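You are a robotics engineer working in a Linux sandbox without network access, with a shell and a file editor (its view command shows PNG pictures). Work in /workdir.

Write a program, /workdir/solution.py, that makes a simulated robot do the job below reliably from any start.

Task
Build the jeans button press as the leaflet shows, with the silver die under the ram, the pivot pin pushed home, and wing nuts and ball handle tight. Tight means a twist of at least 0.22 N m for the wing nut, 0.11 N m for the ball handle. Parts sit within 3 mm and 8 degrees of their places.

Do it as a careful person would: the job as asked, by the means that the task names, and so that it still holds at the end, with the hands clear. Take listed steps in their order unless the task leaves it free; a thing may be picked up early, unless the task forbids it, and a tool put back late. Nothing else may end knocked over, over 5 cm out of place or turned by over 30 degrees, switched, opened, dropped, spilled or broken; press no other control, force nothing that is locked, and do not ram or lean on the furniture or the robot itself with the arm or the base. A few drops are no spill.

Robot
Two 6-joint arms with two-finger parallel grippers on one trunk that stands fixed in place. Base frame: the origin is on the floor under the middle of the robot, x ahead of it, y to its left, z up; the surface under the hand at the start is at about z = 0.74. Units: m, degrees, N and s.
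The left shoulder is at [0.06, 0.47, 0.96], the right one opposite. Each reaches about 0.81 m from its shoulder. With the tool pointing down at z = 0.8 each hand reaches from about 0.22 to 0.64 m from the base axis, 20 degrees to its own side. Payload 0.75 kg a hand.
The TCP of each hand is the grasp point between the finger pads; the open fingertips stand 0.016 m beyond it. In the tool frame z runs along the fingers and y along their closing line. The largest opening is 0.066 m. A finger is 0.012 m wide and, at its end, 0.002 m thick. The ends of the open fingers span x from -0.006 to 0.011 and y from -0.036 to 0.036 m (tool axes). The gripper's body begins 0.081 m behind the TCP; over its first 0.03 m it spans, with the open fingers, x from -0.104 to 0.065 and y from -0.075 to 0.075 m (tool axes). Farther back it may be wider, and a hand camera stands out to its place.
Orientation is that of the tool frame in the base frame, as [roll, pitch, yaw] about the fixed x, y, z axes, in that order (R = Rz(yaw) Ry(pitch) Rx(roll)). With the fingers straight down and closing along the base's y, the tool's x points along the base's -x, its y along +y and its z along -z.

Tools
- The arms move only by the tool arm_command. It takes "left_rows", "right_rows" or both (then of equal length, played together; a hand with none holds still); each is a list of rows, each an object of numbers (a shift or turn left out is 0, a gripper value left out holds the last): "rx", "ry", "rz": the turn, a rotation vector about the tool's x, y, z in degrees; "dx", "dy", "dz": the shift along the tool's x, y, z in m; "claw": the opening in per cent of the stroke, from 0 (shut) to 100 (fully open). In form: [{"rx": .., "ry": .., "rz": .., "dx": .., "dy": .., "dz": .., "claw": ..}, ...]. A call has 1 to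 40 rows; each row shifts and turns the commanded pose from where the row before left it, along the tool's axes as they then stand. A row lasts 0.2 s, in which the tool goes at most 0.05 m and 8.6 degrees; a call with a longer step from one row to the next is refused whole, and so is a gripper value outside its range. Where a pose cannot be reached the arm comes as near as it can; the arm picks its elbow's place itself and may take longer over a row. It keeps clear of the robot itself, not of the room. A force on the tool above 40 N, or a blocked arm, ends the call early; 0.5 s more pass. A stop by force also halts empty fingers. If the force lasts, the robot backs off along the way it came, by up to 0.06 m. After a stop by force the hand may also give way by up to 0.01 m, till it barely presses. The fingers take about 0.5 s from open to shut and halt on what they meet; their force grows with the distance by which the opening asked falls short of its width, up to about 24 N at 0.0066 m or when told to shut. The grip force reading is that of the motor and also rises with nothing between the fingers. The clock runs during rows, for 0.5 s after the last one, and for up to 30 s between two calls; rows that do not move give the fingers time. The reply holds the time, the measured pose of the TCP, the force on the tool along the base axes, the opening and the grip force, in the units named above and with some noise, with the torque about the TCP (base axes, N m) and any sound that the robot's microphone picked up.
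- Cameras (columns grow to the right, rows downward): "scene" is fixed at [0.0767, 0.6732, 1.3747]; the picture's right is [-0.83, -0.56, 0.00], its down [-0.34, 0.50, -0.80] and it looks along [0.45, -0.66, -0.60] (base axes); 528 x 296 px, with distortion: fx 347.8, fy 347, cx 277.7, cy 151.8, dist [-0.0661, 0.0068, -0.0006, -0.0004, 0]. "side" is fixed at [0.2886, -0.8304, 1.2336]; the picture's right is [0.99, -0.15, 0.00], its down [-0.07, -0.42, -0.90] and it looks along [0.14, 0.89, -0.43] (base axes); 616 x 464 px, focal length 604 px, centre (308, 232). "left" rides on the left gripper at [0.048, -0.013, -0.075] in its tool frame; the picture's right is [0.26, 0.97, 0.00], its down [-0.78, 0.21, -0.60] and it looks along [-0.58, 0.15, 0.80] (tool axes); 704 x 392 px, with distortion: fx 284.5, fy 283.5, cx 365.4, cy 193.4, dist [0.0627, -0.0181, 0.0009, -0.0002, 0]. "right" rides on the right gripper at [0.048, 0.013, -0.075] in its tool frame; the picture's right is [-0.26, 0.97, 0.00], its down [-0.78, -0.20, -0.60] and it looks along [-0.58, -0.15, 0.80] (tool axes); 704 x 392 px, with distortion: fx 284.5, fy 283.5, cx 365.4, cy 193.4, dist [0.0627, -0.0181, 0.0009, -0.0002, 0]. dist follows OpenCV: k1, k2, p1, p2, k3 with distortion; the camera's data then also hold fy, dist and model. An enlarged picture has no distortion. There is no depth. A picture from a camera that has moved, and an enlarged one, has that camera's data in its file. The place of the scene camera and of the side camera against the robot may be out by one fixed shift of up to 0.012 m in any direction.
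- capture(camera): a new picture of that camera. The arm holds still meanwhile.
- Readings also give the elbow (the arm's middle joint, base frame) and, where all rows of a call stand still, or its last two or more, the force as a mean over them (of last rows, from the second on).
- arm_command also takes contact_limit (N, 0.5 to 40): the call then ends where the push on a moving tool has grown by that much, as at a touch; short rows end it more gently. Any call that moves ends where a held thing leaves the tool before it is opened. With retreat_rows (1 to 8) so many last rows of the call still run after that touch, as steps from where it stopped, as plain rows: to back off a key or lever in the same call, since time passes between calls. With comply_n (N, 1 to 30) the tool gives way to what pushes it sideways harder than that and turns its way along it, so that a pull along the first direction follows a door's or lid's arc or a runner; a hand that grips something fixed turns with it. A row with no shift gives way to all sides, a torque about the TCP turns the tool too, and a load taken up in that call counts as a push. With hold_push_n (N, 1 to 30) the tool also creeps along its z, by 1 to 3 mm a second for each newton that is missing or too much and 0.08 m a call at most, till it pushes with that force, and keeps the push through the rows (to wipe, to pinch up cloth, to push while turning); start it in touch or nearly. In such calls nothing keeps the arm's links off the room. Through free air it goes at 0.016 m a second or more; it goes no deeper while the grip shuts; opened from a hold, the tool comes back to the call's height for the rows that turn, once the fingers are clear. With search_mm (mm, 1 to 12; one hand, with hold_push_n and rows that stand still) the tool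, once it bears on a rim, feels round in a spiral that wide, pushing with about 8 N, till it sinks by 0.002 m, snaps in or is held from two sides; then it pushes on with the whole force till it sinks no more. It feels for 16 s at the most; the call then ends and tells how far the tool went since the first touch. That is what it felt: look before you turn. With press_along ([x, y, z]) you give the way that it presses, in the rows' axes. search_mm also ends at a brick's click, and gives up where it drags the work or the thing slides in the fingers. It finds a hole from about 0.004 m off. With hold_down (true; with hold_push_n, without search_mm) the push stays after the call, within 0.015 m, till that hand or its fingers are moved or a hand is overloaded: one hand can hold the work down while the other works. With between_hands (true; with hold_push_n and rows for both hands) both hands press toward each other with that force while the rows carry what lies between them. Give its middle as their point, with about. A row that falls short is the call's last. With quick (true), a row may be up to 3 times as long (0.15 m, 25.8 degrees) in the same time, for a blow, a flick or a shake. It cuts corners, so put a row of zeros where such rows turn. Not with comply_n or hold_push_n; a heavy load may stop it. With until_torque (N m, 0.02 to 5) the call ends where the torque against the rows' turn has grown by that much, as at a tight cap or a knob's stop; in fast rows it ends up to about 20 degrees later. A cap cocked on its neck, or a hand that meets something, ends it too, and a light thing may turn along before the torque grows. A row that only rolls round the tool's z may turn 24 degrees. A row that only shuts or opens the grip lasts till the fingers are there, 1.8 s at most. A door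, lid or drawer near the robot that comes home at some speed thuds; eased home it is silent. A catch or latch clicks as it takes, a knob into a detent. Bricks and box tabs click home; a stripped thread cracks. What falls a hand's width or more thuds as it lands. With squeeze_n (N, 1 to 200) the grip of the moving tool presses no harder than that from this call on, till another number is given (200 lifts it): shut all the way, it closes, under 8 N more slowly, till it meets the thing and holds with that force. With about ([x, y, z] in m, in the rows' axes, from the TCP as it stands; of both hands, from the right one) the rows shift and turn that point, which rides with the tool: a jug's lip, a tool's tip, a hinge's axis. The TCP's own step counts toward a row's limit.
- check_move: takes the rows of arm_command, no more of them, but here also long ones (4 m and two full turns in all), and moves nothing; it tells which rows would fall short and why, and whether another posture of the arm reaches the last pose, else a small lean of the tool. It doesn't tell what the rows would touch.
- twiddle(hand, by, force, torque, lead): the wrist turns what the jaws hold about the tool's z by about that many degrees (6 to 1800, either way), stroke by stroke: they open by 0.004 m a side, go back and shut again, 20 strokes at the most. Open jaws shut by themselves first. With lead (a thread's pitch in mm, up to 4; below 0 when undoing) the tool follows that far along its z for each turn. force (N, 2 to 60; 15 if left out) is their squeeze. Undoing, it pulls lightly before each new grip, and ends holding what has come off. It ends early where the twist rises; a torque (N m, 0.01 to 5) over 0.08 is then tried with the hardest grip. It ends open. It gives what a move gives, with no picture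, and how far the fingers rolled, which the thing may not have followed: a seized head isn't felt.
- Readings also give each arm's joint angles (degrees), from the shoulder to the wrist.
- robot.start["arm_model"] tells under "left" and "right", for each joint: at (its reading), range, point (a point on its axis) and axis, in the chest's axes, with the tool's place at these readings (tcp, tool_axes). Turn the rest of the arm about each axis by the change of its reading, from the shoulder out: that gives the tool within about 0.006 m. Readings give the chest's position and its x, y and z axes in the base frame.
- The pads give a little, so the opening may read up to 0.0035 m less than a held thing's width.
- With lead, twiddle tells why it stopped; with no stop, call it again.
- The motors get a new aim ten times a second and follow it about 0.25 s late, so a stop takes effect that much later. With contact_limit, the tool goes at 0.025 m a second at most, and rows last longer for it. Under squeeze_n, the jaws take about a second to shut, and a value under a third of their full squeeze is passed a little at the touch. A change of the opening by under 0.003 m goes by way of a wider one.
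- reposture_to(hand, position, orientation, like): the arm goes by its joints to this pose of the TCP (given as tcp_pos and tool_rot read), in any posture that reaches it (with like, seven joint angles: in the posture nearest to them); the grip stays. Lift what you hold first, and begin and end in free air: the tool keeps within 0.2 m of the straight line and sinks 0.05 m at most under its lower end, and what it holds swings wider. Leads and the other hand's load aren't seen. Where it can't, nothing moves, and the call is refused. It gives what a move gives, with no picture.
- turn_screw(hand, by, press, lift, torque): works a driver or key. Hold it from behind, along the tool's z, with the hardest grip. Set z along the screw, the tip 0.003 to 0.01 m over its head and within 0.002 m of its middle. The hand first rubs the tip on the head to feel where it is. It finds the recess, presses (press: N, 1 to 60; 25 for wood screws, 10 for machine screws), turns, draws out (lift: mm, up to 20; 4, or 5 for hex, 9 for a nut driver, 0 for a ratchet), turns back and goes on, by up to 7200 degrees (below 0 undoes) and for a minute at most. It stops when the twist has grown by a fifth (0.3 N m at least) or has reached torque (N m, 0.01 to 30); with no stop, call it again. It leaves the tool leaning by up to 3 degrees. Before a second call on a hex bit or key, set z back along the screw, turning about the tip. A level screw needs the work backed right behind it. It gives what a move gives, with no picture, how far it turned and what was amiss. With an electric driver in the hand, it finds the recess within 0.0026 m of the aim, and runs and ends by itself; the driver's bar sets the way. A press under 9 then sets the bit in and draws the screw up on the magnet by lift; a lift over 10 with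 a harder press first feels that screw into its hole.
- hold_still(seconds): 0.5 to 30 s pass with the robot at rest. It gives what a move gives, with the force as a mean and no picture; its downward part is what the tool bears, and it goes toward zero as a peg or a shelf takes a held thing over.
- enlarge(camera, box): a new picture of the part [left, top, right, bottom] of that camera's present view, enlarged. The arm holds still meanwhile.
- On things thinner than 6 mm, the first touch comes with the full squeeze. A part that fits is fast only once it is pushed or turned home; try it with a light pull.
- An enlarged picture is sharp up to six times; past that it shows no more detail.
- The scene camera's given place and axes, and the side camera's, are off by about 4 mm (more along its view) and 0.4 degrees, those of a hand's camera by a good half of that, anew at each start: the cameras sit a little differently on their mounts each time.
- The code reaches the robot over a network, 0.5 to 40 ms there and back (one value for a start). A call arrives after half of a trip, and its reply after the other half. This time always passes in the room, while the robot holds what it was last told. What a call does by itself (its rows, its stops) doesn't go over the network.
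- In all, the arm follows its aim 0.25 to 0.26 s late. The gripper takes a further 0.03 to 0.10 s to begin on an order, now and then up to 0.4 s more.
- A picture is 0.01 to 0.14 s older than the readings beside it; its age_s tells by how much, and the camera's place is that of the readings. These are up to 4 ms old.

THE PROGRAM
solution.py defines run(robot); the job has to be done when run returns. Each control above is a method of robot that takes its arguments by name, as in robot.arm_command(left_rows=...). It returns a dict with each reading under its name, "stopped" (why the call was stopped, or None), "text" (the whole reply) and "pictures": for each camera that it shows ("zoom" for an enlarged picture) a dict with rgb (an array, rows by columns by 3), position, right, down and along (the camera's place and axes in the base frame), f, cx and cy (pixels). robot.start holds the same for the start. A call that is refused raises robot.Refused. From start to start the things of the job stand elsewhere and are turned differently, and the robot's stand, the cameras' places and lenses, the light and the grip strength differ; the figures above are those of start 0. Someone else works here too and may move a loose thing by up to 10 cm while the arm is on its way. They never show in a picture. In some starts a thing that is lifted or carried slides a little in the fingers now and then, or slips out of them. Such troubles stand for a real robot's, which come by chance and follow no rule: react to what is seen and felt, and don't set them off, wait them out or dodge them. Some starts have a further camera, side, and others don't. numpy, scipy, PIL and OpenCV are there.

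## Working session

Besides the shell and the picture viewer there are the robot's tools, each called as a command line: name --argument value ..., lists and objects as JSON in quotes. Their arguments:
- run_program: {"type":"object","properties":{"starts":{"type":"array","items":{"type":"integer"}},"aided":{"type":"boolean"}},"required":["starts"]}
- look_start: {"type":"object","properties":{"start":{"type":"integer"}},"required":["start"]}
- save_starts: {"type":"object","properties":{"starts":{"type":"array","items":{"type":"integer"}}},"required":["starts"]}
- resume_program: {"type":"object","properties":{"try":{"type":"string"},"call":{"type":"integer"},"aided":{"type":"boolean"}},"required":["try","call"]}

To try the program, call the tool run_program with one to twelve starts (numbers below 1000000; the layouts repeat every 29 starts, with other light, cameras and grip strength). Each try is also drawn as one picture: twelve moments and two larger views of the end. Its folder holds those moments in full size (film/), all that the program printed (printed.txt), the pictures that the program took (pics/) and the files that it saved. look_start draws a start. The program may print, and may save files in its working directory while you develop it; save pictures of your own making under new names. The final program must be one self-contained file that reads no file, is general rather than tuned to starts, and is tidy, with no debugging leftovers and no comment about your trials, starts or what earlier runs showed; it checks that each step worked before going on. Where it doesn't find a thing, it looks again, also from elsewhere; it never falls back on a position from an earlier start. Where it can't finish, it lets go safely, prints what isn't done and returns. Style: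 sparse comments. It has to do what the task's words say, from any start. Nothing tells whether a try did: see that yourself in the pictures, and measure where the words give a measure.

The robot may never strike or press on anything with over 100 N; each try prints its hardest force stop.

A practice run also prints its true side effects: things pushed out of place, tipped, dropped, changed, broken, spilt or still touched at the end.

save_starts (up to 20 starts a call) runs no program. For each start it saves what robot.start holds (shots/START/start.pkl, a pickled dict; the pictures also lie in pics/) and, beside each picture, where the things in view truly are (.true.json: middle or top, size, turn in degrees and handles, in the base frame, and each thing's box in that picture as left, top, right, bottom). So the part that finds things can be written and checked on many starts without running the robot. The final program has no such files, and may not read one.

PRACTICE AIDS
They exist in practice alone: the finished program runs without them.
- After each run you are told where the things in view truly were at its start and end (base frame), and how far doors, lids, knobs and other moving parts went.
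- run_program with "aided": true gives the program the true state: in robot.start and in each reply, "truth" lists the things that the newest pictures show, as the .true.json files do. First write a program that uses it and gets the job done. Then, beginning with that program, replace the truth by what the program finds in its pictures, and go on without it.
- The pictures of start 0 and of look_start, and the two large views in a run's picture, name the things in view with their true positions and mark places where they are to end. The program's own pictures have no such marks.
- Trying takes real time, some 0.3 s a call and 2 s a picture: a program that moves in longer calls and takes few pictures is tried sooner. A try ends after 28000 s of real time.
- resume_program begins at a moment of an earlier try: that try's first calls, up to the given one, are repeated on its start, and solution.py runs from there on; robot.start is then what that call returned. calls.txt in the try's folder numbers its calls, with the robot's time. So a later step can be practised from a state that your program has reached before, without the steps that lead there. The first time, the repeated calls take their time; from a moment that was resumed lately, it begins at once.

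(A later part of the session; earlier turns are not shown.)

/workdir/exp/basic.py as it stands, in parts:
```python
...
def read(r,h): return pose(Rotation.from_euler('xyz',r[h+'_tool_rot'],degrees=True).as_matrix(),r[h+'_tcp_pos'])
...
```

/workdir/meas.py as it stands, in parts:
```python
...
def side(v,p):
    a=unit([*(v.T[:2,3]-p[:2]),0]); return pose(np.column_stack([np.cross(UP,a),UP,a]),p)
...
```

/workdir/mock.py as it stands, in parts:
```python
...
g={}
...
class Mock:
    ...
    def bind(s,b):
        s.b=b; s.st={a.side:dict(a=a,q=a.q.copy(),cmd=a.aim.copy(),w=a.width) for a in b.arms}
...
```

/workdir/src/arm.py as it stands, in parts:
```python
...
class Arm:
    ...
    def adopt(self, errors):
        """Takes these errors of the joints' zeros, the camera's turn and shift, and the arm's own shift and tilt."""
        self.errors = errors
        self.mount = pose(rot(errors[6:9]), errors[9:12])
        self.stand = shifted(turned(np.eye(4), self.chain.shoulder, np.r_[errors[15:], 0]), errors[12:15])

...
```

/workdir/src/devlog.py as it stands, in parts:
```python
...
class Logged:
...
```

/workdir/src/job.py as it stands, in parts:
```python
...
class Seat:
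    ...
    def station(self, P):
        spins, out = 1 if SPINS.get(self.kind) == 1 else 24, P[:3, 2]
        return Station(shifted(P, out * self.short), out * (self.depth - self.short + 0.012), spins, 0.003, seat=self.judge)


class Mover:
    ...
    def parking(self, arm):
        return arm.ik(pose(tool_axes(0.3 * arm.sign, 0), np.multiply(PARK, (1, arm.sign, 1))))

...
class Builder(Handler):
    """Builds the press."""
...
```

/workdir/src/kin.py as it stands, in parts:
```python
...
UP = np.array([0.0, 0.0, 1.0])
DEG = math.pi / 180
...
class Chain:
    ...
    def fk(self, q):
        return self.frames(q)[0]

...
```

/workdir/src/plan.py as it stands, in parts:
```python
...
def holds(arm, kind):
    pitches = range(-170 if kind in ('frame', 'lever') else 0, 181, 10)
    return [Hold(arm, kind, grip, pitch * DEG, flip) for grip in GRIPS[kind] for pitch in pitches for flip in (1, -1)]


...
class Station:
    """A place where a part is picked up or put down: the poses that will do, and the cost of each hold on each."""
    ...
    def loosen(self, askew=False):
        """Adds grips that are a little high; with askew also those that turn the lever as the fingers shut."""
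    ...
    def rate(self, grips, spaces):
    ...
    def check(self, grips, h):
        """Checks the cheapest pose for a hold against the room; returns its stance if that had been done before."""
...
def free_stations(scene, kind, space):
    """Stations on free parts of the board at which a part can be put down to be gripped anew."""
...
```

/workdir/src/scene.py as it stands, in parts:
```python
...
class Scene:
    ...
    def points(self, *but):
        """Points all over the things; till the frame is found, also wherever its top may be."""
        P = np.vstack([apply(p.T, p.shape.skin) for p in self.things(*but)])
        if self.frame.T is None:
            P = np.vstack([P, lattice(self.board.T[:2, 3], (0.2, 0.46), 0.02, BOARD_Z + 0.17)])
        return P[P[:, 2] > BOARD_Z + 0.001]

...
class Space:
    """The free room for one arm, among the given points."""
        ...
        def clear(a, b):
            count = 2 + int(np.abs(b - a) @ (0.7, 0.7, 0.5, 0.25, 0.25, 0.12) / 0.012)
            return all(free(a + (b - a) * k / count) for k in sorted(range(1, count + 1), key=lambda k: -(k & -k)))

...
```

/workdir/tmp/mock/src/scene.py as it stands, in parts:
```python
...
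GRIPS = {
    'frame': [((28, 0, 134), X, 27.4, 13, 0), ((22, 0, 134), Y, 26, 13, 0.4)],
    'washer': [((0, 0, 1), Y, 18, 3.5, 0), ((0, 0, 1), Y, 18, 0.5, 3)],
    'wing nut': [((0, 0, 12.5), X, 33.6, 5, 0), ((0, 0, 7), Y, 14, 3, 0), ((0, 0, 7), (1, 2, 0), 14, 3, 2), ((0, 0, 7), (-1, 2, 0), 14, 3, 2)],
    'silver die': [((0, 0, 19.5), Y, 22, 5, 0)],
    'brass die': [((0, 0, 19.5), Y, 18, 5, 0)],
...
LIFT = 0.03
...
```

```bash
cd /workdir && cat src/scene.py; cat src/devlog.py
```

```text
X, Y, Z = (1, 0, 0), (0, 1, 0), (0, 0, 1)
# Where a part is gripped: centre, closing axis, width, how far the fingertips reach past the centre (mm), and a price.
GRIPS = {
    'frame': [((28, 0, 129), X, 27.4, 13, 0), ((22, 0, 129), Y, 26, 13, 0.4)],
    'washer': [((0, 0, 1), Y, 18, 3.5, 0), ((0, 0, 1), Y, 18, 0.5, 3)],
    'wing nut': [((0, 0, 12.5), X, 33.6, 5, 0), ((0, 0, 7), Y, 14, 3, 0), ((0, 0, 7), (1, 2, 0), 14, 3, 2), ((0, 0, 7), (-1, 2, 0), 14, 3, 2)],
    'silver die': [((0, 0, 19.5), Y, 22, 5, 0)],
    'brass die': [((0, 0, 19.5), Y, 18, 5, 0)],
    'black die': [((0, 0, 19.5), Y, 18, 5, 0)],
    'spring': [((0, 0, 17), Y, 18.4, 5, 0)],
    'ram': [((0, 0, 80), Y, 22, 6, 0)],
    'lever': [((10, 0, 12), Y, 11.6, 5.5, 0), ((10, 0, 9.3), Z, 18.6, 3, 1)],
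    'pin': [((0, 0, 41), Y, 17, 4.5, 0)],
    'ball': [((0, 0, 21.5), Y, 32, 7, 0)],
}
# The ways a part can rest on the table, as turns about its x and y (degrees).
RESTS = {
    'frame': [(0, 0), (85, 0), (-85, 0)],
    'washer': [(0, 0)],
    'wing nut': [(0, 0), (121, 0), (180, 0)],
    'silver die': [(0, 0), (0, 90), (0, 180)],
    'brass die': [(0, 0), (0, 90), (0, 180)],
    'black die': [(0, 0), (0, 90), (0, 180)],
    'spring': [(0, 0), (0, 90)],
    'ram': [(0, 0), (0, 86), (0, 180)],
    'lever': [(0, 0), (90, 0), (-90, 0)],
    'pin': [(90, 0), (180, 0)],
    'ball': [(0, 0), (0, 69), (0, 180)],
}
# The ways a part may be put down between two grips, and their prices.
PAUSES = {
    'frame': [((0, 0), 0)], 'washer': [((0, 0), 3)], 'wing nut': [((0, 0), 0), ((121, 0), 3), ((22, 0), 2)],
    'silver die': [((0, 0), 1), ((0, 90), 1)], 'brass die': [((0, 0), 1), ((0, 90), 1)], 'black die': [((0, 0), 1), ((0, 90), 1)],
    'spring': [((0, 0), 0), ((0, 90), 2)], 'ram': [((0, 86), 0)], 'lever': [((0, 0), 0), ((90, 0), 2), ((-90, 0), 2)],
    'pin': [((90, 0), 0)], 'ball': [((0, 0), 0), ((0, 69), 3)],
}
# Patches of the board (cm from its middle), in each of which the freest spot is a place to put things down.
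CELLS = (((-17, -14, -11), (-8, -4, 0, 4), (7, 9, 11), (13, 15)),
         ((-29, -26, -23), (-20, -17, -14), (-11, -8, -5), (-2, 0, 2), (5, 8, 11), (14, 17, 20), (23, 26, 29)))
SPINS = {'frame': 1, 'lever': 1, 'wing nut': 2}
LIFT = 0.03


def lattice(centre, half, step, z=BOARD_Z):
    xs, ys = (np.arange(-h, h + step / 2, step) + c for c, h in zip(centre, np.broadcast_to(half, 2)))
    return np.stack(np.meshgrid(xs, ys, z, indexing='ij'), -1).reshape(-1, 3)


def lying(kind, way, yaw):
    """The pose of a part that rests in this way with its middle over the origin."""
    shape, R = SHAPES[kind], rot_z(yaw) @ rot(np.radians([*way, 0]))
    return pose(R, -np.r_[(R @ shape.middle)[:2], (shape.corners @ R[2]).min()])


class Part:
    def __init__(self, kind, T=None):
        self.kind, self.shape, self.T = kind, SHAPES[kind], T
        self.built = self.doubtful = self.snug = False
        self.seat, self.failed, self.forks, self.turns = None, [], [], 0.0

    @property
    def centre(self):
        return apply(self.T, self.shape.middle)

    @property
    def height(self):
        """How far it is above its seat."""
        return self.T[2, 3] - self.seat.P[2, 3]


class Scene:
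    def __init__(self):
        self.board, self.holders, self.base = Part('board'), Part('holders'), Part('base')
        self.parts = [Part(kind) for kind in ('frame', 'washer', 'washer', 'wing nut', 'wing nut', 'silver die', 'brass die',
                                              'black die', 'spring', 'ram', 'lever', 'pin', 'ball')]
        self.frame, self.lever = self.parts[0], self.parts[10]

    def things(self, *but):
        return [p for p in [self.holders, self.base] + self.parts if p.T is not None and p not in but]

    def points(self, *but):
        """Points all over the things; till the frame is found, also wherever its top may be."""
        P = np.vstack([apply(p.T, p.shape.skin) for p in self.things(*but)])
        if self.frame.T is None:
            P = np.vstack([P, lattice(self.board.T[:2, 3], (0.2, 0.46), 0.02, BOARD_Z + 0.17)])
        return P[P[:, 2] > BOARD_Z + 0.001]

    def move(self, target, T):
        """Gives a thing a new pose, and takes along what is built on it."""
        change, target.T = T @ inv(target.T), T
        for part in self.parts:
            if part.built and part.seat.target is target:
                self.move(part, change @ part.T)

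    def hidden(self, point, eye):
        return any(p.shape.hides(apply(inv(p.T), [point]), apply(inv(p.T), eye))[0] for p in self.things())

    def level(self, P, rim=0.0):
        on_board = np.all(np.abs(P[..., :2] - self.board.T[:2, 3]) < np.add((0.21, 0.34), rim), -1)
        return np.where(on_board, BOARD_Z, TABLE_Z)

    def support(self, P):
        """The height of what a thing at these places would lie on."""
        z = self.level(P)
        for part in [self.holders, self.base] + [self.frame] * self.frame.built:
            local = np.abs(apply(inv(part.T), P)[..., None, :2] - part.shape.decks[:, :2]) < part.shape.decks[:, 2:4]
            z = np.maximum(z, (local.all(-1) * (part.T[2, 3] + part.shape.decks[:, 4])).max(-1))
        return z

    def lattice(self, centre, half, step):
        places = lattice(centre, half, step)
        places[:, 2] = self.support(places)
        return places

    def room(self, P):
        """The least gap between these points and the table, the leaflet behind the board, and the robot's stand."""
        leaflet = self.board.T[0, 3] + 0.222 + 0.45 * (P[:, 2] - TABLE_Z) - P[:, 0]
        return min((P[:, 2] - self.level(P, 0.002)).min(), leaflet.min(), np.maximum(P[:, 0] - 0.205, P[:, 2] - 0.86).min())

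    def rest(self, kind, way, yaw, place):
        """The pose of a part that rests with its middle over this place; over an edge it leans."""
        T = shifted(lying(kind, way, yaw), (*place[:2], self.support(place)))
        if kind in MASS:
            P, centre = apply(T, SHAPES[kind].skin), apply(T, MASS[kind][1])
            P = P[P[:, 2] < P[:, 2].min() + 0.001]
            if np.ptp(self.support(P)) > 0.001:
                A = np.column_stack([np.ones(len(P)), np.cross(P - centre, UP)[:, :2]])
                rise, a, b = linprog([1, 0, 0], -A, P[:, 2] - self.support(P), bounds=[(None, None), (-0.2, 0.2), (-0.2, 0.2)]).x
                T = shifted(turned(T, np.r_[centre[:2], P[:, 2].min()], (a, b, 0)), UP * rise)
        return T


class Space:
    """The free room for one arm, among the given points."""

    def __init__(self, scene, arm, points):
        self.scene, self.arm, self.points = scene, arm, points
        self.high = points[points[:, 2] > 0.82]
        self.palm = palm(-arm.sign)

    def gap(self, T, opening, held=None):
        local = apply(inv(T), self.points)
        local = local[(np.abs(local - (-0.02, 0, -0.11)) < (0.115, 0.1, 0.155)).all(1)]
        gap = 0.025
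        for shape, spare, near in ((fingers(round(opening * 1000)), 0, (local[:, 2] > -0.1) & (np.abs(local[:, 0]) < 0.055)),
                                   (self.palm, 0.005, local[:, 2] < -0.045)):
            gap = min(gap, self.scene.room(apply(T, shape.corners)) - spare)
            if near.any():
                gap = min(gap, shape.gap(local[near]).min() - spare)
        if held is not None:
            gap = min(gap, self.gap_of(held[0], T @ held[1]))
        return gap

    def gap_of(self, shape, T, table=True):
        local = apply(inv(T), self.points)
        local = local[np.abs(local - shape.middle).max(1) < shape.radius + 0.02]
        return min(self.scene.room(apply(T, shape.corners)) if table else 1, shape.gap(local).min() if len(local) else 1)

    def forearm(self, q):
        elbow, wrist = apply(self.arm.stand, self.arm.chain.frames(q)[2][2:4])
        if not len(self.high):
            return 1.0
        share = np.clip((self.high - elbow) @ (wrist - elbow) / 0.09, 0, 1)
        return np.linalg.norm(self.high - elbow - share[:, None] * (wrist - elbow), axis=1).min() - 0.045

    def route(self, start, goal, opening, held=None, margin=0.018):
        """Joint waypoints that keep clear of everything, or None."""
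        arm = self.arm

        def gap(q):
            return min(self.gap(arm.fk(q), opening, held), self.forearm(q))

        ends = [(arm.fk(q), min(gap(q), 0.004) - 0.0015) for q in (start, goal)]

        def free(q):
            T = arm.fk(q)
            need = min([margin] + [least + 7 * margin * np.linalg.norm(T[:3, 3] - E[:3, 3]) for E, least in ends])
            return T[0, 3] > 0.17 and T[1, 3] * arm.sign > -0.36 and gap(q) >= need

        def clear(a, b):
            count = 2 + int(np.abs(b - a) @ (0.7, 0.7, 0.5, 0.25, 0.25, 0.12) / 0.012)
            return all(free(a + (b - a) * k / count) for k in sorted(range(1, count + 1), key=lambda k: -(k & -k)))

        def exits(q):
            T, found = arm.fk(q), []
            ways = [UP, -T[:3, 2]] + [unit(v * (1, 1, 0)) for v in (-T[:3, 2], T[:3, 3] - self.scene.base.centre)]
            for far, way in [(0, UP)] + list(itertools.product((0.04, 0.09), ways)):
                out = arm.ik(shifted(T, way * far), q)
                if out is None or np.abs(out - q).max() > 0.7 or (far and not clear(q, out)):
                    continue
                path = [out] if far else []
                found.append((far, path))
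                for k in range(1, 5):
                    higher = out - np.radians([0, 7, 0, 0, 0, 0])
                    if not clear(out, higher):
                        break
                    out = higher
                    found.append((far + 0.06 * k + 0.01, path + [out]))
            return found

        if clear(start, goal):
            return [goal]
        pairs = sorted(itertools.product(exits(start), exits(goal)), key=lambda p: p[0][0] + p[1][0])
        for (_, out), (_, home) in pairs[:60] + pairs[60::5]:
            if clear((out or [start])[-1], (home or [goal])[-1]):
                return out + home[::-1] + [goal]
        return self.route(start, goal, opening, held, margin / 2) if margin > 0.005 else None

    def carry(self, start, goal, hold, G, toil=0.97):
        """Joint waypoints that bear the frame upright and spare the shoulder, or None."""
        arm, held = self.arm, ('frame', G)
        A, B = arm.fk(start), arm.fk(goal)
        M = B[:3, :3] @ A[:3, :3].T
        yaw = math.atan2(M[1, 0] - M[0, 1], M[0, 0] + M[1, 1])
        ends = [(T, min(self.gap(T, hold.width, (SHAPES['frame'], G)), 0.004) - 0.002) for T in (A, B)]

        def follow(lift, turn):
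            up = np.array([0, 0, -lift * DEG])
            limbs, path = [start[:3], start[:3] + up, goal[:3] + up, goal[:3]], [start]
            for leg in range(3):
                count = 1 + int(max(np.abs(limbs[leg + 1] - limbs[leg]).max() / 0.03, (leg == 1) * abs(turn) / 0.07))
                for share in np.arange(1, count + 1) / count:
                    done = np.clip(leg - 1 + share, 0, 1)
                    R = rot_z(turn * done) @ between(A, pose(rot_z(-yaw)) @ B, done)[:3, :3]
                    q = arm.turned_to(limbs[leg] + (limbs[leg + 1] - limbs[leg]) * share, R, path[-1])
                    if q is None or np.abs(q - path[-1]).max() > 0.35:
                        return None
                    if q[1] < min(start[1] - 0.005, path[-1][1] - 1e-6) and arm.toil(q, held) > toil:
                        return None
                    path.append(q)
            return path[1:] if np.abs(path[-1] - goal).max() < 0.01 else None

        def free(q, margin):
            T = arm.fk(q)
            need = min([margin] + [least + 12 * margin * np.linalg.norm(T[:3, 3] - E[:3, 3]) for E, least in ends])
            return min(self.gap(T, hold.width, (SHAPES['frame'], G)), self.forearm(q)) >= need

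        paths = [follow(lift, turn) for lift in (0, 4, 8, 12, 17, 23) for turn in (yaw, yaw - math.copysign(2 * math.pi, yaw))]
        return next((path for margin in (0.024, 0.012) for path in paths[2:] + paths[:2] if path and all(free(q, margin) for q in path)), None)


import pickle as _pk, time as _tm, traceback as _tb
_LOG = []


def note(*a):
    _LOG.append(f'[{ROBOT.n}] ' + ' '.join(np.array2string(x, precision=1, suppress_small=True, max_line_width=200) if isinstance(x, np.ndarray) else f'{x:.3g}' if isinstance(x, float) else str(x) for x in a))


_STASH = []


def stash(**k):
    _STASH.append(dict(k, n=ROBOT.n))


_seen0 = Arm._seen
def _seen1(self, picture):
    v = _seen0(self, picture); v.n = ROBOT.n
    return v
Arm._seen = _seen1

NAMES = {'press base': 'base', 'press frame': 'frame', 'button die': 'silver die', 'rivet die': 'brass die', 'eyelet die': 'black die', 'return spring': 'spring', 'press ram': 'ram', 'press lever': 'lever', 'pivot pin': 'pin', 'ball handle': 'ball', 'washer': 'washer', 'wing nut': 'wing nut'}


def tell(*kinds):
    """true places relative to the base, in the frame's axes (mm)"""
    b = ROBOT.known.get('press base')
    if not b: return
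    for t in ROBOT.truth or []:
        if NAMES.get(t['name']) in kinds and np.abs(np.subtract(t['centre'], b['centre'])[:2] / (.06, .13)).max() < 1:
            d = (np.array(t['centre']) - b['centre']) * 1e3
            d = rot_z(-np.radians(b['yaw'])) @ d - (5, 13, 1)
            note('   TRUE', NAMES[t['name']], d, 'yaw', t['yaw'] - b['yaw'], 'tilt', t.get('tilt'), '| base', np.array(b['centre']) * 1e3, b['yaw'])


def blame(trouble):
    ROBOT.save(); note('SETBACK', trouble, '' if isinstance(trouble, Setback) else _tb.format_exc()[-900:])


def checkpoint(b, name):
    S = dict(n=ROBOT.n, arms=[{k: v for k, v in a.__dict__.items() if k not in ('robot', 'chain', 'held', 'hold', 'stance')} for a in b.arms],
             held=[a.held and (b.scene.parts.index(a.held[0]), a.held[1], (a.hold.kind, a.hold.grip, a.hold.pitch, a.hold.flip)) for a in b.arms],
             parts=[{k: v for k, v in p.__dict__.items() if k not in ('shape', 'seat', 'failed', 'forks')} for p in [b.scene.board, b.scene.holders, b.scene.base] + b.scene.parts],
             start=ROBOT.start0, known=ROBOT.known)
    _pk.dump(S, open(f'state_{name}.pkl', 'wb')); note('checkpoint', name)


def restore(robot, path):
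    S = _pk.load(open(path, 'rb')); now = robot.start
    robot.start = robot.start0 = S['start']; robot.known = S['known']; robot.n = S['n']
    b = Builder(robot)
    for a, d, h in zip(b.arms, S['arms'], S['held']):
        a.__dict__.update(d); a.adopt(np.r_[a.errors, 0, 0][:17]); a.take(now); a.held = h and (b.scene.parts[h[0]], h[1]); a.hold = h and Hold(a, *h[2])
    for p, d in zip([b.scene.board, b.scene.holders, b.scene.base] + b.scene.parts, S['parts']): p.__dict__.update(d)
    return b


class Overtime(BaseException):
    pass


class Logged:
    limit = 1e9
    def __init__(self, robot):
        self._r = robot; self.start = self.start0 = robot.start; self.Refused = robot.Refused; self.log = []; self.n = 0
        self.log.append((0, 'start', {}, self._slim(robot.start))); self.truth = robot.start.get('truth'); self.clock = 0
        self.known = {t['name']: t for t in self.truth or []}; self.all = list(self.truth or []); self.last = None
    def _slim(self, r):
        o = {k: v for k, v in r.items() if k != 'pictures'}
        o['pictures'] = {k: {a: b for a, b in p.items() if a != 'rgb'} for k, p in r.get('pictures', {}).items()}
        return o
    def __getattr__(self, name):
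        f = getattr(self._r, name)
        def call(**kw):
            if self.clock > self.limit:
                self.limit = 1e9
                raise Overtime
            r = f(**kw)
            self.n += 1
            self.log.append((self.n, name, kw, self._slim(r)))
            if 'truth' in r and r.get('pictures'):
                self.truth = r['truth']; self.known.update({t['name']: t for t in self.truth}); self.all += self.truth
            self.clock = r.get('clock', self.clock)
            if 'left_force' in r: self.last = r
            extra = [l for l in r['text'].split('\n') if l and not l.startswith(('clock', 'left_', 'right_', 'chest', 'left j', 'right j', 'truth'))] if 'clock' in r else []
            if extra or r.get('stopped'): note('   >>', name, r.get('stopped'), ' | '.join(extra)[:400])
            return r
        return call
    def save(self):
        _pk.dump(self.log, open('log.pkl', 'wb')); _pk.dump(_STASH, open('stash.pkl', 'wb')); open('notes.txt', 'w').write('\n'.join(_LOG) + '\n')


def run(robot):
    global ROBOT
    ROBOT = Logged(robot)
    try: main(ROBOT)
    except Exception: note(_tb.format_exc()); print(_tb.format_exc()[-600:])
    finally:
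        note('cpu', _tm.process_time(), 'clock', ROBOT.clock); ROBOT.save()
```

```bash
cd /workdir && cat mock.py; grep -n -i -B3 -A6 "out of reach" tmp/mock_8.txt | cut -c1-220 | head -70
```

```text
"""flow + planning check without physics or pictures: python mock.py starts"""
from tools import *
import time, traceback
np.set_printoptions(precision=1,suppress=True,legacy='1.25')
g={}
for n in 'kin cam shapes fit arm scene plan find job devlog'.split(): exec(compile(open(f'src/{n}.py').read(),f'src/{n}.py','exec'),g)
globals().update({k:v for k,v in g.items() if not k.startswith('__')})
FAIL=eval(os.environ.get('FAIL','{}'))   # name -> set of call counts that fail
COUNT={}
def failing(name):
    COUNT[name]=COUNT.get(name,0)+1
    return COUNT[name] in FAIL.get(name,()) or RATE and RNG.random()<RATE.get(name,0)
RATE=eval(os.environ.get('RATE','{}')); RNG=np.random.default_rng(int(os.environ.get('SEED',0)))
class Refused(Exception): pass
class Mock:
    Refused=Refused
    def __init__(s,start): s.start=start; s.clock=0; s.expect=0; s.torque=0; s.pics=0; s.short=0.02
    def bind(s,b):
        s.b=b; s.st={a.side:dict(a=a,q=a.q.copy(),cmd=a.aim.copy(),w=a.width) for a in b.arms}
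    def goto(s,st,T):
        a=st['a']; aim=a.chain.solve(T,st['q'])[0]; low,high=a.band(st['q'])-a.learnt
        st['q']=np.clip(st['q'],aim-high,aim-low); st['cmd']=T
    def reply(s,stopped=None):
        r=dict(stopped=stopped,text='',pictures={},clock=s.clock)
        for side,st in s.st.items():
            a=st['a']; T=a.chain.fk(st['q'])
            r[side+'_tcp_pos']=T[:3,3]; r[side+'_tool_rot']=Rotation.from_matrix(T[:3,:3]).as_euler('xyz',degrees=True)
            r[side+'_joint angles']=np.insert(np.degrees(st['q'])*[-a.sign,1,1,-a.sign,1,-a.sign],2,0)
            r[side+'_gripper_width']=st['w']; r[side+'_ft_torque']=-T[:3,2]*s.torque
        return r
    def arm_command(s,left_rows=None,right_rows=None,**kw):
        st=s.st['left' if left_rows else 'right']; rows=left_rows or right_rows
        assert 1<=len(rows)<=40
        for k,r in enumerate(rows):
            if s.torque and kw.get('until_torque') and k>len(rows)/3: return s.reply('torque')
            d=[r.get(k,0) for k in ('dx','dy','dz')]; v=np.radians([r.get(k,0) for k in ('rx','ry','rz')]); m=3 if kw.get('quick') else 1
            assert np.linalg.norm(d)<=0.05*m and np.linalg.norm(v)<=8.6*DEG*m,(r,kw)
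            s.goto(st,st['cmd']@pose(rot(v),d))
            if 'claw' in r:
                assert 0<=r['claw']<=100
                st['w']=r['claw']/100*STROKE
                if r['claw']==0: st['w']=s.expect
                if abs(st['w']-0.039)<1e-6: st['w']=0.0464; s.short=0
        s.clock+=0.2*len(rows)+0.5
        if len(rows)>1 and failing('halt'): return s.reply('force')
        if len(rows)>1 and st['a'].held and failing('slip'): st['w']=s.expect=0; return s.reply('the held thing left the tool')
        return s.reply()
    def reposture_to(s,hand,position,orientation,like):
        s.goto(s.st[hand],pose(Rotation.from_euler('xyz',orientation,degrees=True).as_matrix(),position)); s.clock+=0.7
        return s.reply()
    def hold_still(s,seconds):
        s.clock+=seconds; return s.reply()
    def capture(s,camera,box=None):
        st=s.st[camera]; a=st['a']; T=nudge(a.chain.fk(st['q'])@a.lens,a.bias); p=dict(s.start['pictures'][camera]); s.pics+=1
        p.update(position=T[:3,3],right=T[:3,0],down=T[:3,1],along=T[:3,2])
        return dict(text='',pictures={camera:p,'zoom':p})
    enlarge=capture
def fake_fit(views,shape,T,*a,**k):
    return T,0.8,200
g['fit_shape']=fake_fit
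def fake_pin(view,P,blockers):
    T=at(P,0,0,M.short*1000); M.short=min(M.short,0.004); return T,0.8
g['fit_pin']=fake_pin
def hook(cls,name,before):
    f=getattr(cls,name)
    def h(self,*a,**k): before(self,*a,**k); return f(self,*a,**k)
    setattr(cls,name,h)
hook(Handler,'pick',lambda b,part,stance: setattr(M,'expect',0 if failing('miss') else stance.hold.width))
hook(Builder,'grip',lambda b,orbit: (setattr(M,'expect',0.032),setattr(M,'torque',0.35*(b.scene.parts[12].turns>6.5))))
hook(Builder,'push_home',lambda b,p: setattr(M,'expect',0))
hook(Fork,'wings',lambda f,w: (setattr(M,'torque',0.45*(NUT.turns>5.5)),setattr(M,'expect',0.014)))
hook(Builder,'screw_nut',lambda b,nut: globals().__setitem__('NUT',nut))
hook(Builder,'mount',lambda b,p: (setattr(M,'torque',0),g['note']('=====',p.kind,'clock',M.clock,'pics',M.pics,'cpu',time.process_time())))
_thr=Handler.threaded
Handler.threaded=lambda b,arm,part: (_thr(b,arm,part),not failing('thread'))[1]
g['checkpoint']=lambda *a: None; Logged.save=lambda s: None
def seek(b,wanted,views=()):
    for p in b.scene.parts:
        if p.doubtful:
            for arm in b.viewers(p.centre,2): pass
            p.doubtful=False; p.T=HOME[p] if p.T[2,3]>0.76 else p.T
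Lookout.seek=seek; Lookout.survey=lambda b: None
for s in map(int,sys.argv[1:]):
    path=next(p for p in (f'runs/038_start{s}/state_survey.pkl',f'tmp/survey_{s}.pkl',f'runs/034_start{s}/state_survey.pkl') if os.path.exists(p))
    S=pickle.load(open(path,'rb')); M=Mock(S['start']); R=g['ROBOT']=Logged(M); g['_LOG'].clear(); t=time.time()
    b=Builder(R)
    for a,d in zip(b.arms,S['arms']):
        a.__dict__.update(d); a.adopt(np.r_[a.errors,0,0][:17]); a.q=b.parking(a); a.aim=a.chain.fk(a.q); a.parked=True; a.learnt*=0
    for p,d in zip([b.scene.board,b.scene.holders,b.scene.base]+b.scene.parts,S['parts']): p.T=d['T']
    HOME={p:p.T for p in b.scene.parts}
    M.bind(b)
    with contextlib.redirect_stdout(None): left=b.build()
    open(f'tmp/mock_{s}.txt','w').write('\n'.join(g['_LOG']))
    print('START',s,'left',left,'calls',R.n,'pics',M.pics,'clock',round(M.clock),'cpu',round(time.time()-t))
    seen={}
    for l in g['_LOG']:
        if 'SETBACK' in l: k=l.split('SETBACK')[1].strip(); seen[k]=seen.get(k,0)+1
    for k,n in seen.items(): print('   ',n,'x',k[:60],k[-330:] if 'Traceback' in k else '')
171-[330]   aim base [0. 0. 0.] [0. 0. 0.] 0.8 200
172-[339]   probe 2.5/9.0T 0.0/9.0 0.0/7.2 0.1/5.5 0.1/3.7 0.1/2.0 0.1/0.3 0.1/-1.5 0.1/-3.2 met [-0. -0.  0.] turn [ 0.5 -0.9  0.3]
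173-[339]   start thread 60
174:[341] SETBACK out of reach 
175:[344] SETBACK out of reach 
176:[347] SETBACK out of reach 
177:[350] SETBACK out of reach 
178:[353] SETBACK out of reach 
179:[356] SETBACK out of reach 
180:[359] SETBACK out of reach 
181-[365] go right 2 [30.5 45.4 76.2  2.  89.2 -2.8]
182-[367]   gauge wing nut [0. 0. 0.] [0. 0. 0.] 0.8 3
183-[372]   press 0.1/9.0 0.1/4.0 0.1/1.6 0.1/-0.2 0.1/-2.0 turn [-0.   0.1  0. ]
184-[374]   let go [-0.  0.  0.] 57.6
185-[376]   fit wing nut [0. 0. 0.] [0. 0. 0.] 0.8 200 1
186-[376] go right 1 [-13.6 -34.4 122.8   1.4  92.5   0.5]
```

```bash
cd /workdir && sed -n 160,175p tmp/mock_8.txt | cut -c1-200; cat src/kin.py | sed -n 1,135p
```

```text
[315]   watch: off [0. 0. 0.]
[315] ===== wing nut clock 464 pics 66 cpu 31.9
[315] plan wing nut right ((0, 0, 12.5), (1, 0, 0)) 30 1 0.969 True
[315] go left 1 [ 19.5 -34.1 122.8  -0.3  91.2   2.6]
[316] go right 1 [ 49.1  25.6 114.2 -27.2  61.7 -42. ]
[319]   fit wing nut [0. 0. 0.] [0. 0. 0.] 0.8 200 1
[324]   width 33.6 of 33.6 off [ 0. -0. -0.]
[326]   gauge wing nut [0. 0. 0.] [0. 0. 0.] 0.8 3
[326] go right 2 [32.9 51.9 58.8 33.7 63.8 91.6]
[328]   gauge wing nut [0. 0. 0.] [0. 0. 0.] 0.8 3
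[330]   aim [ 0. -0.  0.] [0. 0. 0.] 0.8 200 1
[330]   aim base [0. 0. 0.] [0. 0. 0.] 0.8 200
[339]   probe 2.5/9.0T 0.0/9.0 0.0/7.2 0.1/5.5 0.1/3.7 0.1/2.0 0.1/0.3 0.1/-1.5 0.1/-3.2 met [-0. -0.  0.] turn [ 0.5 -0.9  0.3]
[339]   start thread 60
[341] SETBACK out of reach 
[344] SETBACK out of reach 
import contextlib
import copy
import functools
import itertools
import math

import numpy as np
import cv2
from scipy.optimize import linprog
from scipy.spatial import ConvexHull, cKDTree
from scipy.spatial.transform import Rotation

UP = np.array([0.0, 0.0, 1.0])
DEG = math.pi / 180
BOARD_Z, TABLE_Z, GRID = 0.746, 0.740, 0.02
STROKE = 0.066


def unit(v):
    v = np.asarray(v, float)
    return v / max(np.linalg.norm(v), 1e-12)


def rot(v):
    return cv2.Rodrigues(np.asarray(v, float))[0]


def rotvec(R):
    return Rotation.from_matrix(R).as_rotvec()


def rot_y(a):
    c, s = math.cos(a), math.sin(a)
    return np.array([[c, 0, s], [0, 1, 0], [-s, 0, c]])


def rot_z(a):
    c, s = math.cos(a), math.sin(a)
    return np.array([[c, -s, 0], [s, c, 0], [0, 0, 1]])


def pose(R=None, p=(0, 0, 0)):
    T = np.eye(4)
    if R is not None:
        T[:3, :3] = R
    T[:3, 3] = p
    return T


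def inv(T):
    return pose(T[:3, :3].T, -T[:3, :3].T @ T[:3, 3])


def apply(T, P):
    return np.asarray(P, float) @ T[:3, :3].T + T[:3, 3]


def shifted(T, d):
    return pose(T[:3, :3], T[:3, 3] + np.asarray(d, float))


def at(T, x, y, z, R=None):
    return T @ pose(R, np.array([x, y, z]) / 1000)


def wrap(a):
    return (a + math.pi) % (2 * math.pi) - math.pi


def heading(T):
    return math.atan2(T[1, 0], T[0, 0])


def tool_axes(yaw, tilt, roll=0.0):
    """Fingers down, leaning by tilt so that they point toward yaw."""
    return rot_z(yaw) @ rot_y(math.pi - tilt) @ rot_z(roll)


def angle_between(A, B):
    return math.acos(max(-1.0, min(1.0, (np.sum(A[:3, :3] * B[:3, :3]) - 1) / 2)))


def between(A, B, share):
    return pose(A[:3, :3] @ rot(rotvec(A[:3, :3].T @ B[:3, :3]) * share), A[:3, 3] + (B[:3, 3] - A[:3, 3]) * share)


def turned(T, centre, turn):
    R = rot(turn)
    return pose(R, centre - R @ centre) @ T


def matched(T, other):
    """T, spun about its own z to be as like the other pose as it can."""
    M = T[:3, :3].T @ other[:3, :3]
    return T @ pose(rot_z(math.atan2(M[1, 0] - M[0, 1], M[0, 0] + M[1, 1])))


class Chain:
    UPPER, FORE, HAND, CRANK = 0.3059, 0.300, 0.1997, 11.31 * DEG
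    LOW = np.radians([-150, -95, 11.31, -172, -103, -173])
    HIGH = np.radians([150, 70, 170, 172, 124, 173])

    def __init__(self, shoulder):
        self.shoulder = np.asarray(shoulder, float)

    def frames(self, q):
        A = rot_z(q[0])
        elbow = self.shoulder + A @ rot_y(q[1] + self.CRANK)[:, 2] * self.UPPER
        F = A @ rot_y(q[1] + q[2])
        wrist = elbow + F[:, 2] * self.FORE
        G = F @ rot_z(q[3])
        R = G @ rot_y(q[4]) @ rot_z(q[5])
        axes = np.array([UP, A[:, 1], A[:, 1], F[:, 2], G[:, 1], R[:, 2]])
        points = np.array([self.shoulder, self.shoulder, elbow, wrist, wrist, wrist])
        return pose(R, wrist + R[:, 2] * self.HAND), axes, points

    def fk(self, q):
        return self.frames(q)[0]

    def solve(self, T, near=None):
        """Elbow-up joint angles for one pose or many, and the wrist's distance from the shoulder."""
        w = T[..., :3, 3] - T[..., :3, 2] * self.HAND - self.shoulder
        stretch = np.linalg.norm(w, axis=-1)
        a, b, d = self.UPPER, self.FORE, np.clip(stretch, 0.1, 0.605)
        lean = np.arctan2(np.hypot(w[..., 0], w[..., 1]), w[..., 2])
        q0 = np.arctan2(w[..., 1], w[..., 0])
        q1 = lean - np.arccos((a * a + d * d - b * b) / (2 * a * d)) - self.CRANK
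        q2 = np.pi - np.arccos((a * a + b * b - d * d) / (2 * a * b)) + self.CRANK
        c0, s0, c, s = (f(q)[..., None] for q in (q0, q1 + q2) for f in (np.cos, np.sin))
        out, side, up = c0 * T[..., 0, :3] + s0 * T[..., 1, :3], c0 * T[..., 1, :3] - s0 * T[..., 0, :3], T[..., 2, :3]
        under, along = c * out - s * up, s * out + c * up
        q3, q5 = np.arctan2(side[..., 2], under[..., 2]), np.arctan2(along[..., 1], -along[..., 0])
        q4 = np.arccos(np.clip(along[..., 2], -1, 1))
        flip = np.abs(q3 * 0.75 if near is None else wrap(q3 - near[3])) > np.pi / 2
        return np.stack([q0, q1, q2, wrap(q3 + np.pi * flip), q4 * (1 - 2 * flip), wrap(q5 + np.pi * flip)], -1), stretch
```

```bash
cd /workdir && export OMP_NUM_THREADS=1 && python - <<'E'
import pickle
S=pickle.load(open('runs/038_start15/state_survey.pkl','rb'))
print(S['start']['arm_model']['right']['range'])
import numpy as np
np.set_printoptions(precision=3,suppress=True)
for p in S['parts']: 
    if p['kind']=='wing nut': print(p['T'])
E
grep -n -B3 -A3 "no way to grip" tmp/mock_15.txt | cut -c1-200 | head -30; grep -h Wrench tmp/mock_*.txt | cut -c1-100 | head -50; grep -c peek tmp/mock_*.txt
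```

```text
[[-175.0, 175.0], [-104.0, 70.0], [0.0, 0.0], [2.0, 178.0], [-175.0, 175.0], [-105.0, 126.0], [-175.0, 175.0]]
[[ 0.512 -0.859 -0.002  0.281]
 [ 0.859  0.512 -0.002  0.204]
 [ 0.002 -0.001  1.     0.746]
 [ 0.     0.     0.     1.   ]]
[[ 0.996 -0.041 -0.078  0.312]
 [-0.088 -0.507 -0.857 -0.235]
 [-0.004  0.861 -0.509  0.75 ]
 [ 0.     0.     0.     1.   ]]
128-[260]   fit wing nut [0. 0. 0.] [0. 0. 0.] 0.8 200 1
129-[260]   watch: off [ 0. -0.  0.]
130-[260] ===== wing nut clock 384 pics 55 cpu 291
131:[260] SETBACK no way to grip the wing nut 
132-[261] ===== wing nut clock 385 pics 55 cpu 295
133:[261] SETBACK no way to grip the wing nut 
134-[262] ===== wing nut clock 386 pics 55 cpu 299
135:[262] SETBACK no way to grip the wing nut 
136-[263] ===== wing nut clock 386 pics 55 cpu 303
137:[263] SETBACK no way to grip the wing nut 
138-[264] ===== wing nut clock 387 pics 55 cpu 307
139:[264] SETBACK no way to grip the wing nut 
140-[265] ===== wing nut clock 388 pics 55 cpu 311
141:[265] SETBACK no way to grip the wing nut 
142-[266] ===== wing nut clock 389 pics 55 cpu 315
143:[266] SETBACK no way to grip the wing nut 
144-[266] go left 1 [ 19.3 -33.8 122.5  -0.1  91.6   3.1]
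[247]   Wrench left 15 105 -154 1.71 slope -0.254
[387]   Wrench right 21 285 125 1.83 slope 0.123
[247]   Wrench left 24 120 -83.4 3.51 slope -0.161
[387]   Wrench right 21 270 113 1.79 slope 0.141
[282]   Wrench left 15 75 -154 1.31 slope -0.196
[422]   Wrench right 21 270 134 2.25 slope 0.247
[247]   Wrench left 24 120 -93.4 3.3 slope -0.224
[387]   Wrench right 21 270 115 1.86 slope 0.15
[245]   Wrench left 12 90 114 0.593 slope -0.0845
[385]   Wrench right 33 240 242 3.98 slope -0.0235
[252]   Wrench left 27 120 -93.2 4.24 slope -0.249
[410]   Wrench right 21 270 113 1.79 slope 0.142
[225]   Wrench left 15 75 -154 1.35 slope -0.196
[365]   Wrench right 21 285 135 2.27 slope 0.18
[244]   Wrench left 12 90 114 0.592 slope -0.0846
[227]   Wrench left 21 105 -93.4 2.3 slope -0.113
[374]   Wrench right 21 285 125 1.84 slope 0.125
[226]   Wrench left 15 75 -154 1.37 slope -0.196
[366]   Wrench right 21 270 133 2.24 slope 0.246
[224]   Wrench left 12 105 127 0.577 slope -0.0771
[364]   Wrench right 33 240 243 3.9 slope -0.0245
[243]   Wrench left 24 120 -93.3 3.56 slope -0.224
[382]   Wrench right 21 270 113 1.79 slope 0.141
[245]   Wrench left 27 120 -93.3 4.21 slope -0.249
[403]   Wrench right 21 270 113 1.79 slope 0.141
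[250]   Wrench left 15 105 -167 1.89 slope -0.259
[394]   Wrench right 33 240 243 3.87 slope -0.0246
[222]   Wrench left 15 75 -154 1.29 slope -0.197
[363]   Wrench right 21 285 143 2.3 slope 0.223
[299]   Wrench left 15 75 -154 1.3 slope -0.196
[250]   Wrench left 24 120 -83.4 3.52 slope -0.162
[391]   Wrench right 21 270 115 1.84 slope 0.149
tmp/mock_0.txt:1
tmp/mock_1.txt:1
tmp/mock_10.txt:1
tmp/mock_11.txt:1
tmp/mock_12.txt:1
tmp/mock_13.txt:1
tmp/mock_14.txt:1
tmp/mock_15.txt:0
tmp/mock_17.txt:1
tmp/mock_18.txt:0
tmp/mock_2.txt:1
tmp/mock_3.txt:1
tmp/mock_4.txt:1
tmp/mock_5.txt:1
tmp/mock_6.txt:1
tmp/mock_7.txt:1
tmp/mock_8.txt:0
tmp/mock_9.txt:1
```

```bash
cd /workdir && export OMP_NUM_THREADS=1 && cat > q1.py <<'E'
import sys; sys.argv=sys.argv[:1]
exec(open('mock.py').read())
def load(s):
    global M,R
    path=next(p for p in (f'runs/038_start{s}/state_survey.pkl',f'tmp/survey_{s}.pkl',f'runs/034_start{s}/state_survey.pkl') if os.path.exists(p))
    S=pickle.load(open(path,'rb')); M=Mock(S['start']); R=g['ROBOT']=Logged(M); g['_LOG'].clear()
    b=Builder(R)
    for a,d in zip(b.arms,S['arms']):
        a.__dict__.update(d); a.adopt(np.r_[a.errors,0,0][:17]); a.q=b.parking(a); a.aim=a.chain.fk(a.q); a.parked=True; a.learnt*=0
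    for p,d in zip([b.scene.board,b.scene.holders,b.scene.base]+b.scene.parts,S['parts']): p.T=d['T']
    M.bind(b)
    return b
E
cat > q2.py <<'E'
exec(open('q1.py').read())
b=load(15); sc=b.scene
for p in sc.parts[:4]: p.T=p.seat.P; p.built=True
part=sc.parts[4]
spaces={a:Space(sc,a,sc.points(part)) for a in b.arms}
grips=[h for a in b.arms for h in holds(a,part.kind)]
def feas(st):
    out={}
    for h,hold in enumerate(grips):
        while st.costs[h].min()<math.inf:
            s=st.check(grips,h)
            if s: out[h]=st.costs[h].min(); break
    return out
def show(o): print(' '.join('%s%s/%d/%d:%.1f'%(grips[h].arm.side[0],GRIPS[part.kind].index(grips[h].grip),round(grips[h].pitch/DEG),grips[h].flip,c) for h,c in o.items() if grips[h].grip==GRIPS[part.kind][0] and grips[h].pitch>35*DEG))
first=Station(part.T,UP*LIFT,2,0.005).loosen().rate(grips,spaces)
show(feas(first))
print('goal'); show(feas(part.seat.station(part.seat.P).rate(grips,spaces)))
P=free_stations(sc,part.kind,spaces[b.arms[0]])
best={}
for st in P:
    st.rate(grips,spaces); t=round(math.degrees(math.acos(st.P[2,2])))
    for h in range(len(grips)):
        if grips[h].pitch>35*DEG and grips[h].grip==GRIPS[part.kind][0] and st.costs[h].min()<best.setdefault(t,{}).get(h,math.inf):
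            while st.costs[h].min()<math.inf:
                if st.check(grips,h): best[t][h]=min(best[t].get(h,math.inf),st.costs[h].min()); break
for t in best: print(t); show(best[t])
E
python q2.py; grep -n "wing nut\|def palm" -A4 src/shapes.py | head -60
```

```text
r0/100/1:5.0 r0/100/-1:5.0 r0/110/1:4.1 r0/110/-1:4.2 r0/120/1:3.3 r0/120/-1:3.3 r0/130/1:3.7 r0/130/-1:3.7 r0/140/1:4.1 r0/140/-1:4.2
goal
l0/40/1:3.3 l0/40/-1:3.8 l0/50/1:3.1 l0/50/-1:3.7 l0/60/1:3.0 l0/60/-1:3.7 l0/70/-1:3.8 r0/40/1:2.3 r0/40/-1:0.7 r0/50/1:2.7 r0/50/-1:3.2 r0/60/1:2.7 r0/60/-1:3.0 r0/70/-1:1.2
0
l0/40/1:0.2 l0/40/-1:0.2 l0/50/1:0.3 r0/40/1:0.2 r0/40/-1:0.2 r0/50/1:0.3 r0/50/-1:0.3 r0/60/-1:0.3 l0/50/-1:0.3 l0/60/-1:0.4
121
r0/100/1:4.1 r0/100/-1:4.1 r0/110/1:3.7 r0/110/-1:3.7 r0/120/1:3.2 r0/120/-1:3.2 r0/130/1:3.6 r0/130/-1:3.6 r0/140/1:4.0 r0/140/-1:4.0 l0/110/1:3.7 l0/120/1:3.2 l0/120/-1:3.2 l0/130/1:3.6 l0/130/-1:3.6 l0/140/1:4.0 l0/140/-1:4.0 l0/100/1:4.1 l0/100/-1:4.1 l0/110/-1:3.7
22
l0/60/1:0.1 l0/60/-1:0.1 l0/70/1:0.2 l0/70/-1:0.2 r0/40/1:0.0 r0/40/-1:0.0 r0/50/1:0.1 r0/50/-1:0.1 r0/60/1:0.1 r0/60/-1:0.1 r0/70/1:0.2 r0/70/-1:0.2 l0/40/1:0.0 l0/40/-1:0.0 l0/50/1:0.1 l0/50/-1:0.1 l0/80/-1:0.3 r0/80/-1:0.3
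119:    'wing nut': Shape([lathe([(7, 0), (7, 8.9)]), slab(WING, -1.3, 1.3), slab([(-x, z) for x, z in WING], -1.3, 1.3)],
120-                      [ring((0, 0, 8.9), 6.8), ring((0, 0, 0), 6.8, -UP)]),
121-    'silver die': die(11, 0),
122-    'brass die': die(9, 8),
123-    'black die': die(9, 12),
--
146:def palm(lens_side):
147-    """The gripper's body, wrist and cameras."""
148-    return Shape([
149-        box(-24, 26, -75, 75, -112, -81), box(-38, 30, -30, 30, -150, -112), box(-38, 38, -32, 32, -240, -150),
150-        slab([(26, -86), (44, -76), (55, -72), (66, -84), (55, -99), (26, -96)], 13 * lens_side - 13, 13 * lens_side + 13),
```

```bash
cd /workdir && sed -n 95,151p src/shapes.py; grep -n "=====\|plan wing\|width\|gauge wing\|SETBACK" runs/038_start15/notes.txt | awk '/===== wing/{c++} c>=2' | head -24 | cut -c1-170
```

```text
def joined(members):
    """One shape made of several, each with its pose."""
    return Shape([Solid(apply(T, solid.corners) * 1000) for shape, T in members for solid in shape.solids],
                 [np.hstack([apply(T, edges[:, :2]), edges[:, 2:] @ T[:3, :3].T]) for shape, T in members for edges in shape.rings])


def die(radius, recess):
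    return Shape([lathe([(3, 0), (3.8, 0.8), (3.8, 9.4)], sides=12), lathe([(radius, 9.4), (radius, 25.4)])],
                 [ring((0, 0, 25.4), recess)] if recess else [])


WING = [(6, 0.5), (7, 0.5), (16.8, 7.7), (16.8, 17.1), (10.9, 17.1), (6, 9)]
SHAPES = {
    'base': Shape([box(-124.8, 124.8, -54.8, 54.8, 0, 20), lathe([(3, 20), (3, 26), (2, 27)], 62, 13, 12)]
                  + [lathe([(3, 20), (3, 38), (2, 39)], x, 13, 12) for x in (-80, 90)],
                  [ring((x, -35, 20), d) for x, d in ((-45, 8.6), (15, 8.6), (-27, 7.9), (33, 7.9))]),
    'frame': Shape([box(-99.9, 99.9, -24, 24, 0, 9.9), box(14.3, 41.7, -13, 13, 9.9, 146),
                    box(14.3, 41.7, 6.6, 13.4, 146, 170), box(14.3, 41.7, -13.4, -6.6, 146, 170),
                    slab([(0.5, 9.9), (14.3, 9.9), (14.3, 38.5)], -6, 6),
                    slab([(-17, 86), (14.3, 69), (14.3, 111), (-17, 106.7)], -9.5, 9.5), lathe([(16, 76.3), (16, 115)], -30.2)],
                   [ring((x, 0, 9.9), d) for x, d in ((-85, 7), (85, 7), (57, 7), (-30, 8.4))] + [ring((-30.2, 0, 115), 22.8)]
                   + [ring((28, 13.4 * s, 158.2), 6.5, (0, s, 0)) for s in (-1, 1)]),
    'washer': Shape([lathe([(9, 0), (9, 2)])], [ring((0, 0, 2), 7.4), ring((0, 0, 0), 7.4, -UP)]),
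    'wing nut': Shape([lathe([(7, 0), (7, 8.9)]), slab(WING, -1.3, 1.3), slab([(-x, z) for x, z in WING], -1.3, 1.3)],
                      [ring((0, 0, 8.9), 6.8), ring((0, 0, 0), 6.8, -UP)]),
    'silver die': die(11, 0),
    'brass die': die(9, 8),
    'black die': die(9, 12),
    'spring': Shape([lathe([(9.2, 0.3), (9.2, 25.3)])], [ring((0, 0, 24.5), 14), ring((0, 0, 1), 14, -UP)]),
    'ram': Shape([lathe([(5, 0), (6, 1), (6, 74)], sides=16), lathe([(11, 74), (11, 85), (10, 86)])]),
    'lever': Shape([slab([(-82, 0), (-82, 7.7), (-62, 7.7), (-62, 0)], -5.8, 5.8),
                    slab([(-62, 0), (-62, 7.7), (18, 19.8), (82, 19.8), (82, 0)], -5.8, 5.8),
                    lathe([(3, 7.7), (3, 15), (2, 16)], -72, 0, 12)], [ring((68.2, 5.8 * s, 10), 6.5, (0, s, 0)) for s in (-1, 1)]),
    'pin': Shape([lathe([(1.7, 0), (2.9, 2), (2.9, 31)], sides=12), lathe([(9.2, 31), (9.2, 49), (8.2, 50)], sides=6)]),
    'ball': Shape([lathe([(9, 0), (9, 9)]), lathe([(9, 9), (14.7, 14.5), (16, 21.5), (13, 30.2), (6, 35)])], [ring((0, 0, 0), 7, -UP)]),
    'board': Shape([box(-210, 210, -340, 340, -6, 0)]),
    'holders': Shape([box(-164, -156, 30, 110, 0, 8), box(-105, 55, 250, 290, 0, 14), box(93, 127, 183, 217, 0, 30)],
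                     [ring((x, 270, 14), 8.6) for x in (-80, -25, 30)] + [ring((110, 200, 30), 13)]),
}


@functools.lru_cache(None)
def fingers(opening):
    """Both fingers in the tool's frame, so many mm apart."""
    blade = [(x, y, 16.5) for x in (-2, 8.5) for y in (0, 2)] + [(x, y, -45) for x in (-17, 23) for y in (3, 24)]
    root = [(x, y, z) for x, z in ((23, -45), (32, -52), (32, -58), (24, -82), (-20, -82), (-22, -58), (-17, -45)) for y in (3, 25)]
    return Shape([Solid([(x, side * (opening / 2 + y), z) for x, y, z in part]) for part in (blade, root) for side in (1, -1)])


@functools.lru_cache(None)
def palm(lens_side):
    """The gripper's body, wrist and cameras."""
    return Shape([
        box(-24, 26, -75, 75, -112, -81), box(-38, 30, -30, 30, -150, -112), box(-38, 38, -32, 32, -240, -150),
        slab([(26, -86), (44, -76), (55, -72), (66, -84), (55, -99), (26, -96)], 13 * lens_side - 13, 13 * lens_side + 13),
        slab([(-38, -118), (-58, -116), (-94, -99), (-110, -126), (-72, -148), (-38, -142)], -32, 32)])
234:[515] ===== wing nut clock 1020
235:[515] plan wing nut right ((0, 0, 12.5), (1, 0, 0)) 120 1 10.4 False
239:[528]   width 32.9 of 33.6 off [ 1.3 -0.8  0.1]
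240:[530]   gauge wing nut [ 0.4 -0.3 -0.7] [-0.6  0.7  1.1] 0.649 3
242:[532]   gauge wing nut [ 0.1 -0.  -0.2] [0.5 0.2 0.4] 0.666 3
246:[542] SETBACK the wing nut has not stayed as it was put down 
252:[550] plan wing nut right ((0, 0, 12.5), (1, 0, 0)) 120 -1 10.6 False
255:[561]   width 32.8 of 33.6 off [-0.5  0.3 -0.2]
256:[563]   gauge wing nut [-0.2 -0.  -0.5] [ 0.1 -0.3 -0.2] 0.61 3
258:[565]   gauge wing nut [ 0.1  0.  -0.2] [ 0.1 -0.1  0.1] 0.642 3
262:[573] SETBACK the wing nut has not stayed as it was put down 
268:[581] plan wing nut right ((0, 0, 12.5), (1, 0, 0)) 140 1 11.5 False
271:[584] SETBACK the wing nut is not where it was 
277:[592] plan wing nut right ((0, 0, 12.5), (1, 0, 0)) 100 -1 10.7 False
280:[595] SETBACK the wing nut is not where it was 
286:[603] plan wing nut right ((0, 0, 12.5), (1, 0, 0)) 120 -1 13 False
289:[616]   width 32.8 of 33.6 off [-0.5 -1.8  0.5]
290:[618]   gauge wing nut [ 0.3  0.  -0.5] [ 0.2 -1.6 -0.4] 0.608 3
292:[620]   gauge wing nut [-0.   0.1 -0.1] [-0.1 -0.4 -0.1] 0.63 3
296:[629] SETBACK the wing nut has not stayed as it was put down 
302:[637] plan wing nut right ((0, 0, 12.5), (1, 0, 0)) 140 1 11.5 False
305:[640] SETBACK the wing nut is not where it was 
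311:[648] plan wing nut right ((0, 0, 12.5), (1, 0, 0)) 120 1 13 False
314:[658]   width 32.8 of 33.6 off [-0.5  1.3 -0.5]
```

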